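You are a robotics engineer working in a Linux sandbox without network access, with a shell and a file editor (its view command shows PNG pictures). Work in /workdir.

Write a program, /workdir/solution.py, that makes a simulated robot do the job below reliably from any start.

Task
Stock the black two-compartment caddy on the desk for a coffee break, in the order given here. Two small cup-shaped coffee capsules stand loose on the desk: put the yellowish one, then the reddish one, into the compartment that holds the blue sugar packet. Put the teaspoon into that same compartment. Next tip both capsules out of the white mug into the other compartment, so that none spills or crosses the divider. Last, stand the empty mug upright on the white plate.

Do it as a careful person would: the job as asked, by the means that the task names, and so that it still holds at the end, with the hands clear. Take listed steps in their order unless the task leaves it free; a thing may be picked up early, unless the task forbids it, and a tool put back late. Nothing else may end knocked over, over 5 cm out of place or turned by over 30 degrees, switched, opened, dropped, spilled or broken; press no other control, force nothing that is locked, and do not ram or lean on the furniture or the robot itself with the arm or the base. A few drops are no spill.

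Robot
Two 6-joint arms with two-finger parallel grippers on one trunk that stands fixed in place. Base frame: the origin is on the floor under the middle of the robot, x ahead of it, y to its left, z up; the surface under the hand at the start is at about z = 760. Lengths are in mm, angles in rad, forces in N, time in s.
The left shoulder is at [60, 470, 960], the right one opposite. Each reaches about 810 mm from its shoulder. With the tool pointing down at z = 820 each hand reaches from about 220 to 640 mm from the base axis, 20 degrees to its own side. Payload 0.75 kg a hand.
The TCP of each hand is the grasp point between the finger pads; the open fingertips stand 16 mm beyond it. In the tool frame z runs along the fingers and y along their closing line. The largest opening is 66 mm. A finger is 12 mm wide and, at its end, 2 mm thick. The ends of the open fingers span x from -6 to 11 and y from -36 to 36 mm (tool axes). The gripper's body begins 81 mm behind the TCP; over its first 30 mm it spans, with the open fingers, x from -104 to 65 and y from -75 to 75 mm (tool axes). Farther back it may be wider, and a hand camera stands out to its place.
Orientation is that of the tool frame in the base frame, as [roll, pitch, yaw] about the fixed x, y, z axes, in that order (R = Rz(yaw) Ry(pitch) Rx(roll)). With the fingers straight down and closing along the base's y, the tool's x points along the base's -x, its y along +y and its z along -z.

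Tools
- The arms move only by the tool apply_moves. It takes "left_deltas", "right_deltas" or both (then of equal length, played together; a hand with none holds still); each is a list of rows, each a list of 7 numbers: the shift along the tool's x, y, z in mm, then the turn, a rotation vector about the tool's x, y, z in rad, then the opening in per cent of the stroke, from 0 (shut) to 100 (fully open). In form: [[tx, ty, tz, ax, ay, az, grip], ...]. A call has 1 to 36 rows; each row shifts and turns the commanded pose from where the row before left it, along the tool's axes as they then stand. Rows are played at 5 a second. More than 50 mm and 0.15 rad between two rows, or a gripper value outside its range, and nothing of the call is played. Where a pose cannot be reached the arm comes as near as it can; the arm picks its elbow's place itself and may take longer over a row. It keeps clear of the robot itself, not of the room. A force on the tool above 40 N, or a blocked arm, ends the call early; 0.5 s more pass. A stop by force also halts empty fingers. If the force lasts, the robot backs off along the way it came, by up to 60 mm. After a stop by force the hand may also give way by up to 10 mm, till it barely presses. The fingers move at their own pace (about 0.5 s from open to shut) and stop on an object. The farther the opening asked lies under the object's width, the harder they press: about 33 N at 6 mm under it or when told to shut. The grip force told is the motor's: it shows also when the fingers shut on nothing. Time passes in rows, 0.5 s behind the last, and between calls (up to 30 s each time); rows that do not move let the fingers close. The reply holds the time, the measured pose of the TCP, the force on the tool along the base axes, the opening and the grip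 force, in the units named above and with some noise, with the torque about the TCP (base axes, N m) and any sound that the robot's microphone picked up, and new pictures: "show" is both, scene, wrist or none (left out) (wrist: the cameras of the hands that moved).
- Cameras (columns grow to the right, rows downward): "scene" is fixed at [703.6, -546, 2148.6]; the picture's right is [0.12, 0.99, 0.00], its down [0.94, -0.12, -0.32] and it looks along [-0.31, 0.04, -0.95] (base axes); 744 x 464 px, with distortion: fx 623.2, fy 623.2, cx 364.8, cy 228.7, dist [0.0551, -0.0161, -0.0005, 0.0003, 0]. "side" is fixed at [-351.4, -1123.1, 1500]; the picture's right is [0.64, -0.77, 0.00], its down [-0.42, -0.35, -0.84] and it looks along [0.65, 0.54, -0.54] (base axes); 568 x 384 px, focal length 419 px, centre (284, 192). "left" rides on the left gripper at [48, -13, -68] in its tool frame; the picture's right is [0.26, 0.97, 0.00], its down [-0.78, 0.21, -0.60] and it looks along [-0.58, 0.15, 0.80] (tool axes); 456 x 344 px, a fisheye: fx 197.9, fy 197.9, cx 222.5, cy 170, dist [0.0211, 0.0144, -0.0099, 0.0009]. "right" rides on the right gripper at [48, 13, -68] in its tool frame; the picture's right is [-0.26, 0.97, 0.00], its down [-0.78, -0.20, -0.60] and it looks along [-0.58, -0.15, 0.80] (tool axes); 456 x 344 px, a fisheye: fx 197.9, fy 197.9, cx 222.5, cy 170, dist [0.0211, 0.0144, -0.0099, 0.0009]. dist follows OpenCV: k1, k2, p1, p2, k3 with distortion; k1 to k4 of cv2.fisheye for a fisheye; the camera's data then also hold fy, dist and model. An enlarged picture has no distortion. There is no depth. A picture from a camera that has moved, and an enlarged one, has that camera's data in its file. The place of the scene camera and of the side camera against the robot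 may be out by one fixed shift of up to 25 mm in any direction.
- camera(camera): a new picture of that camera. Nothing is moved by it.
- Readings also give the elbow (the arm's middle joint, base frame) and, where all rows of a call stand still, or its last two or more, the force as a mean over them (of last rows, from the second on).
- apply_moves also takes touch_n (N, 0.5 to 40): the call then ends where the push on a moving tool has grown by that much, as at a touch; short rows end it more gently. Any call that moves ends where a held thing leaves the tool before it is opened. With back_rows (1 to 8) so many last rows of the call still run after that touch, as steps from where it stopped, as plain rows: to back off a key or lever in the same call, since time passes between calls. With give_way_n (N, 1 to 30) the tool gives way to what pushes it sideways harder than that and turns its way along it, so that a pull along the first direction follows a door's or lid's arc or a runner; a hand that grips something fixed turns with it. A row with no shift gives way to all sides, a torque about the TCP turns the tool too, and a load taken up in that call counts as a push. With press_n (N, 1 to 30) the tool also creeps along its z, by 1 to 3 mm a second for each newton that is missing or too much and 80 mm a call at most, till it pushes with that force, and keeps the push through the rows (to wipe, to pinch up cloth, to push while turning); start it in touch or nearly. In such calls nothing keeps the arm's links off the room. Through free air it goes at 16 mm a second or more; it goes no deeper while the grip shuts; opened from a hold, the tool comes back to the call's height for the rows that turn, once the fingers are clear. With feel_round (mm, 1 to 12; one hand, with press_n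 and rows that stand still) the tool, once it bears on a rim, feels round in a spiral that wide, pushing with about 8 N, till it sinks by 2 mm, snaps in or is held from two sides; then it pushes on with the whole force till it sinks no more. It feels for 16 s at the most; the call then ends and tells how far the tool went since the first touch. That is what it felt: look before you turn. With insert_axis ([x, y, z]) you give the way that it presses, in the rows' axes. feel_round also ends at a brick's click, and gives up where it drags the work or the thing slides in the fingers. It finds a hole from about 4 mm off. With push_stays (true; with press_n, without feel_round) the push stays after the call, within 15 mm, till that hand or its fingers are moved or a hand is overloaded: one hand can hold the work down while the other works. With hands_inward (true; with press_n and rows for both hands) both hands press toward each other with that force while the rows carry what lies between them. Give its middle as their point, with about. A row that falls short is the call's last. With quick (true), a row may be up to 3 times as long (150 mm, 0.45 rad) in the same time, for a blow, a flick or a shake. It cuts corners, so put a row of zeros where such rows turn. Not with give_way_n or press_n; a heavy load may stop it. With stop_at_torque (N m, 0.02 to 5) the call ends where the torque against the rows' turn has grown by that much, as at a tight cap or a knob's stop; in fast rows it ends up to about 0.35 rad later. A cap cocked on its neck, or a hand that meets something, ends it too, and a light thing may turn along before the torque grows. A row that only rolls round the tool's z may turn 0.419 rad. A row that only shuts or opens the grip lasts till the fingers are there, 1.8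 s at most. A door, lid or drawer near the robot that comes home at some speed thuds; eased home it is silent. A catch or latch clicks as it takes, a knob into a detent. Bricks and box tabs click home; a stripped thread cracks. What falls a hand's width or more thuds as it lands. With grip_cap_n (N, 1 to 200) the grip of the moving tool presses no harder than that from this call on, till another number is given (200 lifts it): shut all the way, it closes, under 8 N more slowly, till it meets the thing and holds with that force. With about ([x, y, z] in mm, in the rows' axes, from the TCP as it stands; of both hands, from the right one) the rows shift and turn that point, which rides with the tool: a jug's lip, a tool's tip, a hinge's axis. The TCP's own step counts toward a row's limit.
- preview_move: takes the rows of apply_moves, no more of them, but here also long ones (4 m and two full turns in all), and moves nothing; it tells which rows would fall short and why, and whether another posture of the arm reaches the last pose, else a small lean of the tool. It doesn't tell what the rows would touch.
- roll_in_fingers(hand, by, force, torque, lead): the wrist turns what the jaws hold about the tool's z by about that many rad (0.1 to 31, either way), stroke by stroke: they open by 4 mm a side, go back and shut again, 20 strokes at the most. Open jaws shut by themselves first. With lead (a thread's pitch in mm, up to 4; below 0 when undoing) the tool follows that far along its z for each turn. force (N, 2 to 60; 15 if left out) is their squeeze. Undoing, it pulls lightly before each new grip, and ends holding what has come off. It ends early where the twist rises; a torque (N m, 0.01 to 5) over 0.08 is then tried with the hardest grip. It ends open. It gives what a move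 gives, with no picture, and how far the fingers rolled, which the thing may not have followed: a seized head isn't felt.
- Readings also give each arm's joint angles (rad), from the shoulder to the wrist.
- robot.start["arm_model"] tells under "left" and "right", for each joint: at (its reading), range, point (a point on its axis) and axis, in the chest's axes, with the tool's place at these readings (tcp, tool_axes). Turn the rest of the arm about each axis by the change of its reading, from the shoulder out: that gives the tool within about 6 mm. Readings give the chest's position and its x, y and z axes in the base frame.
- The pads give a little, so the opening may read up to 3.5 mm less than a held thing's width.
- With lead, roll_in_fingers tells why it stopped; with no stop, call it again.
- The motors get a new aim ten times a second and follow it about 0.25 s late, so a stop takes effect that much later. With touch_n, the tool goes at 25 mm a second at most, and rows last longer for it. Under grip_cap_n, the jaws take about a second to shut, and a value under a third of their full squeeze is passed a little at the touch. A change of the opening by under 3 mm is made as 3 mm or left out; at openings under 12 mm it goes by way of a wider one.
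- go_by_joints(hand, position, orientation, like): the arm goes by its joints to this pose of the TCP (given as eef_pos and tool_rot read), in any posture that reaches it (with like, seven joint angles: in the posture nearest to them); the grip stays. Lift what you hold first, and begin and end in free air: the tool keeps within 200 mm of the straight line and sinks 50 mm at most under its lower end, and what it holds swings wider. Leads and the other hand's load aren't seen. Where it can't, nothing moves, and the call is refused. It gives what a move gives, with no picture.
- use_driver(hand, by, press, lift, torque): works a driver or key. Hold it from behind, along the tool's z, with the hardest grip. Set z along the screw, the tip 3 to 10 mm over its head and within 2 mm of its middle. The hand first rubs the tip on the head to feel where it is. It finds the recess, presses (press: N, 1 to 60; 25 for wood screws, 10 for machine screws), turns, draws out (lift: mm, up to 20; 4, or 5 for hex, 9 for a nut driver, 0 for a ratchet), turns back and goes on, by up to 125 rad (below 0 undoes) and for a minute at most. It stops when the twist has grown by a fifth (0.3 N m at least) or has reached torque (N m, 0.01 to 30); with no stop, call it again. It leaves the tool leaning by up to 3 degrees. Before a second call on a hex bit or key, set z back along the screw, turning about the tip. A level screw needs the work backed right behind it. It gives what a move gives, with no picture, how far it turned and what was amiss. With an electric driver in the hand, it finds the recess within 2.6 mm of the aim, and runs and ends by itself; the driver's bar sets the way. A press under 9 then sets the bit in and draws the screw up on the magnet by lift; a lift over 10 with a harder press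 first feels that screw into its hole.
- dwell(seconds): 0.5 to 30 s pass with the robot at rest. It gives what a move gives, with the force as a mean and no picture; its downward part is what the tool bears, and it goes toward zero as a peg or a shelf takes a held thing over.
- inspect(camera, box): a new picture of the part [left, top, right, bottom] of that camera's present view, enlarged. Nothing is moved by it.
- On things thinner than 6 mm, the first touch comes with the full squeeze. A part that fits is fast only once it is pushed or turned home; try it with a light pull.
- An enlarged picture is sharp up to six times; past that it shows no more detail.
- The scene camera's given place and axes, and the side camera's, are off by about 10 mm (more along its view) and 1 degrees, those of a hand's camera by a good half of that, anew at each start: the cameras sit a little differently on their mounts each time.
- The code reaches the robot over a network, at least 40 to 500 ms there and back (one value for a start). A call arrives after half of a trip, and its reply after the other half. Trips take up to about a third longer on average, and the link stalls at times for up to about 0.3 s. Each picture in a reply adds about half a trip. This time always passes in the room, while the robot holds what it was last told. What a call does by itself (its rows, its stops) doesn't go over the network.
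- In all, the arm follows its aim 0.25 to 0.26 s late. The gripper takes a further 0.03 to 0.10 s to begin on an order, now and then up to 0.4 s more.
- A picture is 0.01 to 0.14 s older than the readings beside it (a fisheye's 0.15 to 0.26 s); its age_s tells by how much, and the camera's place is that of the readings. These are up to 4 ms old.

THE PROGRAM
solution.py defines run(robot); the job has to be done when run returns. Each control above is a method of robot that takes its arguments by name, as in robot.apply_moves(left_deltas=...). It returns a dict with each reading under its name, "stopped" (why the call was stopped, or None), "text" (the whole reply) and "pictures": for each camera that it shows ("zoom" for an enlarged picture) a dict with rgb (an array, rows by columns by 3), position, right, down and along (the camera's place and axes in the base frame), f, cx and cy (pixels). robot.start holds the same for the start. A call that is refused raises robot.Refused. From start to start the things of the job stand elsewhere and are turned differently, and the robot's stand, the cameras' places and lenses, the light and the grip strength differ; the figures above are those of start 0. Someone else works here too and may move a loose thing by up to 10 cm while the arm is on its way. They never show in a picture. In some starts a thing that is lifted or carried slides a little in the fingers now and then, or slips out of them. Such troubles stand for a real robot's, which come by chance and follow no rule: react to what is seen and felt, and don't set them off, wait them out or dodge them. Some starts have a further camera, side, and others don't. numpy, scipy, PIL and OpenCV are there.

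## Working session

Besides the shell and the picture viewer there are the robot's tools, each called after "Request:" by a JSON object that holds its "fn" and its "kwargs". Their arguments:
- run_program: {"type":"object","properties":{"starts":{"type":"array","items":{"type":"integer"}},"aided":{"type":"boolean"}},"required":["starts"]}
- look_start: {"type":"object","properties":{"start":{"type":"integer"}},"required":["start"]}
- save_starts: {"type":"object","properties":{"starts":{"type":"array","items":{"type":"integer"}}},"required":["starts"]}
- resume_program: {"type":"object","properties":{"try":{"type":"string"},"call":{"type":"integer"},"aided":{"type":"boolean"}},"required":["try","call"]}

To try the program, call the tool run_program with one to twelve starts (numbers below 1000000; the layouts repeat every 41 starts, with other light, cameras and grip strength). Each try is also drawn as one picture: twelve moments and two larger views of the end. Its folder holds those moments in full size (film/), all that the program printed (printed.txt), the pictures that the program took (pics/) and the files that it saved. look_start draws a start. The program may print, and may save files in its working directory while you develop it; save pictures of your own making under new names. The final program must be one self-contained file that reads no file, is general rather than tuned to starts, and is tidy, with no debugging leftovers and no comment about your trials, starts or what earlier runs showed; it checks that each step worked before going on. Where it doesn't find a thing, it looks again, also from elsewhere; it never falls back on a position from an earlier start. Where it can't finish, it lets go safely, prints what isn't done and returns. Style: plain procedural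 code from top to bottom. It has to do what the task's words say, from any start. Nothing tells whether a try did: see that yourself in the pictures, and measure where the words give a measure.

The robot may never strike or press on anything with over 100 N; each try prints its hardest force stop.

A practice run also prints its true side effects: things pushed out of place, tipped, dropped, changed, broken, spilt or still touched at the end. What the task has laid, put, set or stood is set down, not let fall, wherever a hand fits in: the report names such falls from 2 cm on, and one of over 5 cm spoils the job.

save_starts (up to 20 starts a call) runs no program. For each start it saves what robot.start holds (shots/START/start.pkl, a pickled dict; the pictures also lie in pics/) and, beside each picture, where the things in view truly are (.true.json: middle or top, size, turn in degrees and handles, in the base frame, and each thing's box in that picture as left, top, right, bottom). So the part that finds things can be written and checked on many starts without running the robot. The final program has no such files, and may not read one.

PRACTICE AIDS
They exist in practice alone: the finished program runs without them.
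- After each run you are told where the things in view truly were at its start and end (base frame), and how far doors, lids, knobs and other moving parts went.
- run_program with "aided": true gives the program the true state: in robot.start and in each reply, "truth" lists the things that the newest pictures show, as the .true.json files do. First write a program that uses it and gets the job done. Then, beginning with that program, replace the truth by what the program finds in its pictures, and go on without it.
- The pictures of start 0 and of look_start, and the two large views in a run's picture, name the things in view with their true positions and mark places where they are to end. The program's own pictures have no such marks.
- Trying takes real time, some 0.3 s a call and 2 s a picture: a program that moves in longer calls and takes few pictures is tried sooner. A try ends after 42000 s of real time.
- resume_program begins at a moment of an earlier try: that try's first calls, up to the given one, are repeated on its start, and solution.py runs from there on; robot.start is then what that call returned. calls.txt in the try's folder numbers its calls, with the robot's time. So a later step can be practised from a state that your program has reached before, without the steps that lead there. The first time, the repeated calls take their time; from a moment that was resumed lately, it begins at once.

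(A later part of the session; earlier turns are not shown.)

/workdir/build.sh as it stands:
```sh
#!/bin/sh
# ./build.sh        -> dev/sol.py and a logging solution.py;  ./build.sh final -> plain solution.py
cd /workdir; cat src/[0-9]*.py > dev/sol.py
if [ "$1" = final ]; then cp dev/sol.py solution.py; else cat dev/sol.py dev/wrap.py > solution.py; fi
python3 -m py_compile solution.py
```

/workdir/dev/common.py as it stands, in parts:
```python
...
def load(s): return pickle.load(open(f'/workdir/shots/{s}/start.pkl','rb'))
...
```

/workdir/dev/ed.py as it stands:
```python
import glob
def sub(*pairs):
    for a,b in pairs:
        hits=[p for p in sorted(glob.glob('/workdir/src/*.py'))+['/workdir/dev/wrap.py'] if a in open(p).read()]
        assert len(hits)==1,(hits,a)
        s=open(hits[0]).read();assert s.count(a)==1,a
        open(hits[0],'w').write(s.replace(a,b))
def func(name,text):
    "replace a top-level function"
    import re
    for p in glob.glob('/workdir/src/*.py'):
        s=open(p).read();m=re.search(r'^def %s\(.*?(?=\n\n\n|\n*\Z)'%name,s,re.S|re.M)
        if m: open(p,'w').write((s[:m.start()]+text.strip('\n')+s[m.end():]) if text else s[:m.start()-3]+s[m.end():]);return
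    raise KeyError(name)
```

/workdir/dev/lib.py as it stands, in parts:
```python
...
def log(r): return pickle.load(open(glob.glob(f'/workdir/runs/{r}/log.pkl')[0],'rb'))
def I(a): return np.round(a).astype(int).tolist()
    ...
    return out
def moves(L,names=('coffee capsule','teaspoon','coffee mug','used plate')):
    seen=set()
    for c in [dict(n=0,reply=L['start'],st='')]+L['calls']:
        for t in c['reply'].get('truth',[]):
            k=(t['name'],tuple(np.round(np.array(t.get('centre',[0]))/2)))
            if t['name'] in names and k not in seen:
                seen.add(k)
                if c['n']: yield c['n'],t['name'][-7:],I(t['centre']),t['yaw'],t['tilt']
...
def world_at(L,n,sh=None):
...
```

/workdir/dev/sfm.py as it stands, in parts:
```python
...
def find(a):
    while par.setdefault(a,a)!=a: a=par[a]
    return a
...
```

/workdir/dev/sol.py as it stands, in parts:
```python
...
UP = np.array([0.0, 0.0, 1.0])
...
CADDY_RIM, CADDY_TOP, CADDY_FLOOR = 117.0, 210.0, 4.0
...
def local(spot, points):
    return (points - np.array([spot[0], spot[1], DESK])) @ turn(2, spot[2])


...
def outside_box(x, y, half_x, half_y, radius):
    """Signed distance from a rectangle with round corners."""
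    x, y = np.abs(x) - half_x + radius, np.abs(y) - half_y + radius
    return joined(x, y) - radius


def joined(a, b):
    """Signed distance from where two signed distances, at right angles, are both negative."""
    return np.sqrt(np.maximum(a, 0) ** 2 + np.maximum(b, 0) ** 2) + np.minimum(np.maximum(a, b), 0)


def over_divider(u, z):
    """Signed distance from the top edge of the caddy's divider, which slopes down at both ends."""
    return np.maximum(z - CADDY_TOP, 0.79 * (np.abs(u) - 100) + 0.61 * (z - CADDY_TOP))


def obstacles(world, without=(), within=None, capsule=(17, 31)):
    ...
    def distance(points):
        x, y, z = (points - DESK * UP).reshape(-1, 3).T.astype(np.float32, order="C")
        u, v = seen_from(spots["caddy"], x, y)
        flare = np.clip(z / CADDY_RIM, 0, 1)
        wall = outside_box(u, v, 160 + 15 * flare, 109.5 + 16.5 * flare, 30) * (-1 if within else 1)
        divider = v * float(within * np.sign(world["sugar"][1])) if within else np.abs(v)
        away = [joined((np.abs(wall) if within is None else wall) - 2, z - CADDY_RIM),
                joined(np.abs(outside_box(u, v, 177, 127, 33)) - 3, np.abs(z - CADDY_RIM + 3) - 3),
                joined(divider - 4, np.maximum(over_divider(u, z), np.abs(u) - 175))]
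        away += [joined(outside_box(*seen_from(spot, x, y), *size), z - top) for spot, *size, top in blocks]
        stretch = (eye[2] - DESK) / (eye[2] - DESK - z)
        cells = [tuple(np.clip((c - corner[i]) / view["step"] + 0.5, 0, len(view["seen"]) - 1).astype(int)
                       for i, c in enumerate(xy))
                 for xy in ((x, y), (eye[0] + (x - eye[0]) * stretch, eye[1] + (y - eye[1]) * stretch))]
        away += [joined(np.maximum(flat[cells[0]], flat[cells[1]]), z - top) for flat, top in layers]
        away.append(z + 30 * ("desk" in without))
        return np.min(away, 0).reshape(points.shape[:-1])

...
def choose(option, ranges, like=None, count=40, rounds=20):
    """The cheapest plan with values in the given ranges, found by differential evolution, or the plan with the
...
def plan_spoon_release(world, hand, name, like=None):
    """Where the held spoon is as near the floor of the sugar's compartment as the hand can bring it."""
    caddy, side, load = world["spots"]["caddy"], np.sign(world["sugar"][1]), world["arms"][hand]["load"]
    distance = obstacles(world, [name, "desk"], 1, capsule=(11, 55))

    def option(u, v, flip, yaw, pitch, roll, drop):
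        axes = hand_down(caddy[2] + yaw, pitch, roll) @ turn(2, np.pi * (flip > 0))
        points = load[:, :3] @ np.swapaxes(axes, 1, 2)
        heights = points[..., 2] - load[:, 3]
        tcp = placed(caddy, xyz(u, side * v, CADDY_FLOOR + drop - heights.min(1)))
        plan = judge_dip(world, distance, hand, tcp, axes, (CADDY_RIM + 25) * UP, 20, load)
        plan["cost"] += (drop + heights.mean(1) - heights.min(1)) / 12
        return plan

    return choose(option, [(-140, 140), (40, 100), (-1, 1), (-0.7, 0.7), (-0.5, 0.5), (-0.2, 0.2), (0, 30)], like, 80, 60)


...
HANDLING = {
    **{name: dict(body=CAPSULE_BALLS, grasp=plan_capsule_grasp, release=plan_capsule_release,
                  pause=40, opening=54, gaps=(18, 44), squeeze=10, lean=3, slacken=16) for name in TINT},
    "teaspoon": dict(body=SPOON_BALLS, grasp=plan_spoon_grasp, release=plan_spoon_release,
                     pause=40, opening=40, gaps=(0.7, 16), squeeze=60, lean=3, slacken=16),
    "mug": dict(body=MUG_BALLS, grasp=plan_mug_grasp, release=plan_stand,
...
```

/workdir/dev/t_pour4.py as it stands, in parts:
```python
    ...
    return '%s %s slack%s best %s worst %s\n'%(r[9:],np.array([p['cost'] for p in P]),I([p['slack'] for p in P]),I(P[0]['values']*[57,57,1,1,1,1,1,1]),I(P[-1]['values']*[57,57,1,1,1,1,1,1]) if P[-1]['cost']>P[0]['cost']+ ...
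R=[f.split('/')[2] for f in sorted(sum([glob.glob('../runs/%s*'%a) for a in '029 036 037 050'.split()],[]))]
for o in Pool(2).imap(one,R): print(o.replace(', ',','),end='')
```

View /workdir/pics/t.png

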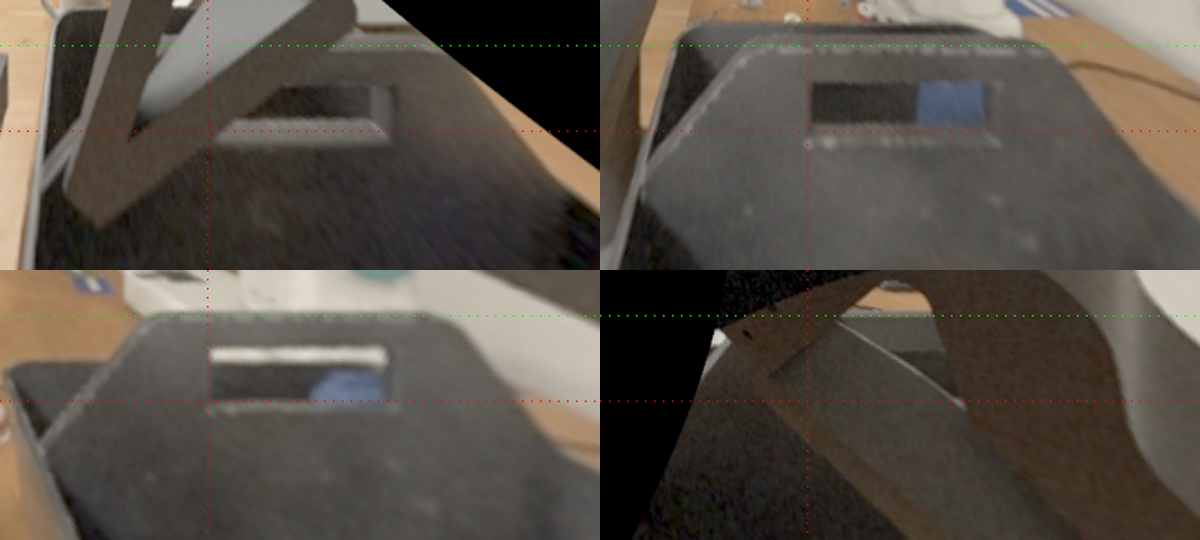

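```bash
cd /workdir/dev && export OMP_NUM_THREADS=1; cat > t_sp.py <<'E'
from lib import *
import os
from multiprocessing import Pool
np.set_printoptions(precision=2,suppress=True,linewidth=200)
def get(r,name):
    f='/tmp/sw_%s_%s.pkl'%(r,name[:3])
    if not os.path.exists(f):
        L=log(r);n=[c['n'] for c in L['calls'] if c['state']['arms']['right']['holds']==name][0]
        pickle.dump(world_at(L,n+1),open(f,'wb'))
    return pickle.load(open(f,'rb'))
def one(r):
    name=sys.argv[1]
    try: w=get(r,name)
    except IndexError: return None
    P=[S.HANDLING[name]['release'](w,'right',name) for k in range(2)]
    def fall(p):
        l=w['arms']['right']['load'];return ((p['tcp']+l[:,:3]@p['axes'].T)[:,2]-l[:,3]).mean()-764
    return r[9:],[(round(float(p['cost']),2),round(float(p['slack']),1),round(fall(p)),*I(p['values'][[0,1,3,4,5,6]]*[1,1,57,57,57,1])) if name=='teaspoon' else (round(float(p['cost']),2),round(float(p['slack']),1),round(fall(p)),*I(p['values'][:2])) for p in P]
R=[f.split('/')[2] for f in sorted(sum([glob.glob('../runs/%s*'%a) for a in sys.argv[2:]],[]))]
A=[]
for o in Pool(2).imap(one,R):
    if o: print(str(o).replace(', ',','));A+=o[1]
print(np.percentile(A,[0,50,100],axis=0))
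E
python t_sp.py teaspoon 037 050 | tail -3; python - <<'E'
from ed import *
sub(('''                joined(divider - 4, np.maximum(over_divider(u, z), np.abs(u) - 175))]
''','''                joined(divider - 4, np.maximum(over_divider(u, z), np.abs(u) - 175)),
                joined(outside_box(u, v, 68, 8, 2), np.abs(z - 150) - 4)]       # the ledge of the divider's hand hole
'''),('(CADDY_RIM + 25) * UP, 20, load)','(CADDY_RIM + 25) * UP, 14, load)'),('squeeze=60, lean=3, slacken=16','squeeze=60, lean=3, slacken=10'),
('''    return choose(option, [(-140, 140), (40, 100), (-1, 1), (-0.7, 0.7), (-0.5, 0.5), (-0.2, 0.2), (0, 30)], like, 80, 60)
''','''    ranges = [(-140, 140), (40, 100), (-1, 1), (-0.7, 0.7), (-0.5, 0.5), (-0.2, 0.2), (0, 30)]
    return choose(option, ranges, like, 80, 60)
'''))
E
cd ..; ./build.sh; cd dev; python t_sp.py teaspoon 037 050; python t_sp.py "red capsule" 050 | tail -3
```

```text
[[   2.67    3.5    16.   -105.     71.    -33.     -8.     -9.      0.  ]
 [   3.26    4.05   23.    -69.5    80.      0.     -4.     -2.      1.  ]
 [   4.21    8.2    40.     -4.     81.      2.      4.     -1.     21.  ]]
('164',[(3.23,4.6,24,-37,82,0,-3,-3,10),(3.23,4.7,25,-40,82,0,-2,-3,10)])
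('165',[(3.56,4.4,28,-93,83,-1,-3,-1,7),(3.43,4.6,26,-93,84,0,-4,0,8)])
('166',[(3.01,4.9,22,-76,83,2,-10,-2,0),(3.04,4.4,22,-72,83,1,-6,-2,3)])
('168',[(2.53,5.6,18,-105,82,0,0,-2,0),(2.53,5.6,18,-103,82,0,0,-2,0)])
('175',[(2.67,6.0,21,-96,81,1,-7,-3,0),(2.67,6.0,21,-95,81,0,-7,-3,0)])
('176',[(2.85,6.0,23,-98,81,0,-2,-3,0),(2.85,6.0,23,-97,81,0,-2,-3,0)])
('177',[(2.86,4.6,20,-97,84,0,1,0,6),(3.03,5.1,23,-83,83,0,-9,-1,4)])
('178',[(3.08,5.9,26,-90,81,0,-4,-3,0),(3.09,6.0,26,-90,81,0,-4,-3,0)])
('179',[(2.58,4.7,17,-75,82,0,-3,-3,0),(2.58,4.8,17,-76,82,0,-3,-3,0)])
('180',[(3.08,4.4,22,-77,83,-1,-10,0,3),(3.27,4.5,25,-46,83,0,-5,-3,10)])
('181',[(3.0,6.4,25,-98,81,1,-12,-4,0),(2.99,6.1,25,-102,82,1,-13,-3,0)])
('182',[(3.64,5.1,30,-90,83,0,-6,-1,11),(3.57,4.6,28,-90,84,0,-6,0,9)])
('183',[(2.94,5.3,22,-79,83,0,-10,-1,2),(2.97,5.3,23,-78,82,0,-7,-2,4)])
('184',[(3.91,4.7,32,-74,84,0,-12,0,26),(4.14,4.1,34,-67,84,1,-8,-2,22)])
('185',[(2.96,4.9,22,-97,83,0,1,-1,8),(2.91,4.6,20,-100,84,0,2,0,7)])
[[   2.53    4.1    17.   -105.     81.     -1.    -13.     -4.      0.  ]
 [   3.      4.9    23.    -90.     82.5     0.     -4.5    -2.      3.  ]
 [   4.14    6.4    34.    -37.     84.      2.      2.      0.     26.  ]]
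[[   0.58    8.5     1.   -132.     42.  ]
 [   0.87    9.35    7.   -121.     48.  ]
 [   1.15   10.4    17.    -13.     61.  ]]
```

```bash
cd /workdir/dev && export OMP_NUM_THREADS=1; cat > t_drop.py <<'E'
from lib import *
for r in ('040_start173','050_start179'):
    L=log(r);c=L['end']['spots']['caddy'];print(r)
    st={k['n']:k['st'][0] for k in L['calls']};last=None
    for n,name,p,yaw,tilt in moves(L):
        if n!=last: print('\n',n,st[n][:8],end=' ')
        last=n;print(name[-3:],I(S.local(c,np.array(p))),tilt,end=' | ')
    print([(k['n'],k['reply']['text'][k['reply']['text'].find('heard'):][:70]) for k in L['calls'] if 'thud' in k['reply']['text']])
E
python t_drop.py | sed 's/, /,/g'
```

```text
040_start173

 52 set_fing ule [-106,249,14] 0 | 
 54 withdraw ule [-98,291,66] 1 | 
 55 travel ule [-110,243,83] 88 | 
 56 reach ule [-113,244,24] 88 | 
 57 set_fing ule [-110,246,13] 102 | 
 70 withdraw ule [-108,259,76] 115 | 
 71 travel ule [-90,36,161] 129 | 
 73 reach ule [-88,40,45] 124 | 
 74 set_down ule [-85,36,20] 120 | 
 75 set_fing ule [-86,32,17] 102 | 
 87 set_fing ule [3,354,14] 0 | 
 89 withdraw ule [-28,333,61] 2 | 
 90 travel ule [13,342,93] 88 | 
 91 reach ule [5,345,24] 87 | 
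 92 set_fing ule [2,348,13] 102 | 
 105 set_fing ule [3,348,13] 102 | 
 107 withdraw ule [-2,339,72] 100 | 
 108 travel ule [-29,42,167] 86 | 
 110 reach ule [-26,44,48] 92 | 
 111 set_down ule [-25,43,21] 91 | 
 112 set_fing ule [-22,42,17] 102 | 
 113 withdraw ule [-23,43,17] 102 | 
 127 set_fing oon [-118,354,7] 9 | 
 129 withdraw oon [-114,369,72] 8 | 
 130 travel oon [-100,77,169] 31 | 
 132 reach oon [-95,75,62] 26 | 
 133 set_down oon [-96,77,34] 26 | 
 134 set_fing oon [-89,79,11] 18 | 
 135 withdraw ule [-86,33,17] 102 | ule [-23,44,17] 102 | oon [-89,81,11] 18 | 
 148 set_fing mug [-163,-223,48] 0 | ule [-128,-223,21] 0 | 
 151 withdraw mug [-168,-226,116] 1 | ule [-134,-226,89] 1 | ule [-168,-226,89] 1 | 
 153 travel mug [-16,-82,177] 51 | ule [3,-49,156] 51 | ule [3,-83,158] 51 | 
 154 rim_edge mug [-16,-81,177] 51 | ule [3,-82,158] 51 | 
 156 tip_out mug [-34,-84,154] 95 | ule [-8,-51,143] 108 | ule [-13,-85,145] 103 | 
 157 tip_out mug [-42,-84,158] 101 | ule [-15,-50,150] 114 | ule [-20,-85,151] 109 | 
 158 tip_out mug [-43,-84,164] 106 | ule [-15,-50,157] 118 | ule [-21,-84,158] 114 | 
 159 tip_out mug [-39,-83,179] 111 | ule [-81,-94,17] 0 | ule [-137,-40,17] 102 | 
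 160 tip_out mug [-36,-84,198] 115 | 
 161 tip_out mug [-33,-84,229] 121 | 
 162 tip_out mug [-31,-84,251] 125 | 
 164 stand_mu mug [-18,-82,178] 50 | 
 165 travel mug [-20,-320,126] 1 | 
 168 reach mug [-24,-324,81] 2 | 
 169 set_down mug [-21,-324,54] 0 | [(159,'heard: thud,thud')]
050_start179

 32 set_fing ule [-121,324,14] 0 | 
 34 withdraw ule [-111,336,87] 2 | 
 35 travel ule [-49,60,166] 7 | 
 37 reach ule [-50,56,51] 8 | 
 38 set_down ule [-50,56,21] 8 | 
 39 set_fing ule [-50,55,17] 0 | 
 51 set_fing ule [17,229,14] 0 | 
 53 withdraw ule [1,245,85] 1 | 
 54 travel ule [-111,59,166] 10 | 
 56 reach ule [-113,57,52] 10 | 
 57 set_down ule [-112,56,23] 10 | 
 58 set_fing ule [-113,55,17] 0 | 
 73 set_fing oon [-37,421,7] 1 | 
 75 withdraw oon [-57,426,76] 1 | 
 76 travel oon [-66,95,173] 19 | 
 78 reach oon [-68,92,59] 19 | 
 79 set_down oon [-67,91,33] 20 | 
 80 set_fing ule [-50,55,18] 0 | ule [-113,55,18] 0 | oon [-61,91,11] 5 | 
 81 withdraw oon [-61,92,11] 5 | 
 91 set_fing mug [-150,-207,48] 1 | ule [-116,-208,21] 1 | ule [-149,-206,21] 1 | 
 94 withdraw mug [-151,-209,116] 2 | ule [-117,-210,89] 2 | ule [-150,-208,89] 2 | 
 96 travel mug [-10,-63,186] 50 | ule [7,-26,168] 51 | ule [9,-60,167] 50 | 
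 99 tip_out mug [-24,-56,148] 93 | ule [-3,-40,132] 101 | 
 100 tip_out mug [-31,-60,154] 99 | ule [-9,-47,140] 106 | 
 101 tip_out mug [-33,-61,161] 104 | ule [-9,-47,150] 111 | 
 102 tip_out mug [-29,-62,177] 108 | ule [13,-40,17] 102 | 
 103 tip_out mug [-24,-62,202] 113 | ule [23,-55,17] 102 | 
 104 tip_out mug [-22,-62,233] 118 | 
 105 tip_out mug [-20,-64,268] 123 | 
 106 withdraw mug [-15,-67,183] 48 | 
 108 travel mug [26,-232,120] 3 | 
 111 reach mug [26,-234,85] 1 | 
 112 set_down mug [26,-234,54] 2 | 
 113 set_fing mug [28,-231,54] 0 | 
 120 sights ule [-90,-24,17] 102 | [(102,'heard: thud')]
```

```bash
cd /workdir && ./build.sh && awk 'length>120{print FILENAME": "FNR}' src/*.py; python -m pyflakes dev/sol.py 2>&1 | head; cat dev/summ.py
```

```text
python3.13: No module named pyflakes
from lib import *
import re
last=(99,"",0)
for f in sorted(glob.glob('../runs/%s*/log.txt'%sys.argv[1])):
    r=f.split('/')[2];n=0;T=[];sl=[];Fm=0;sc=[];ag=[]
    for l in open(f):
        if l[0].isdigit(): n=int(l.split()[0])
        if 'TROUBLE' in l: T.append('%d:%s'%(n,l.split('TROUBLE ')[1].strip().replace('the ','')[:48]))
        if 'Error' in l: T.append(l.strip())
        m=re.search(r'plan_(\w+) cost \S+ slack (\S+)',l)
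        if m: last=(int(m[2]),m[1],n)
        if 'travel<hover' in l: sl.append(last)
        m=re.search(r'F(\[.*?\])',l)
        if m: Fm=max(Fm,np.linalg.norm(eval(m[1])))
        m=re.search(r'find_large (\(.*\))',l)
        if m and len(eval(m[1]))>3: e=eval(m[1]);ag.append((e[3],e[0][0],e[1],n))
    print(r[4:],'F%d'%Fm,min(sl,default=0),min(ag,default=0),*T)
```

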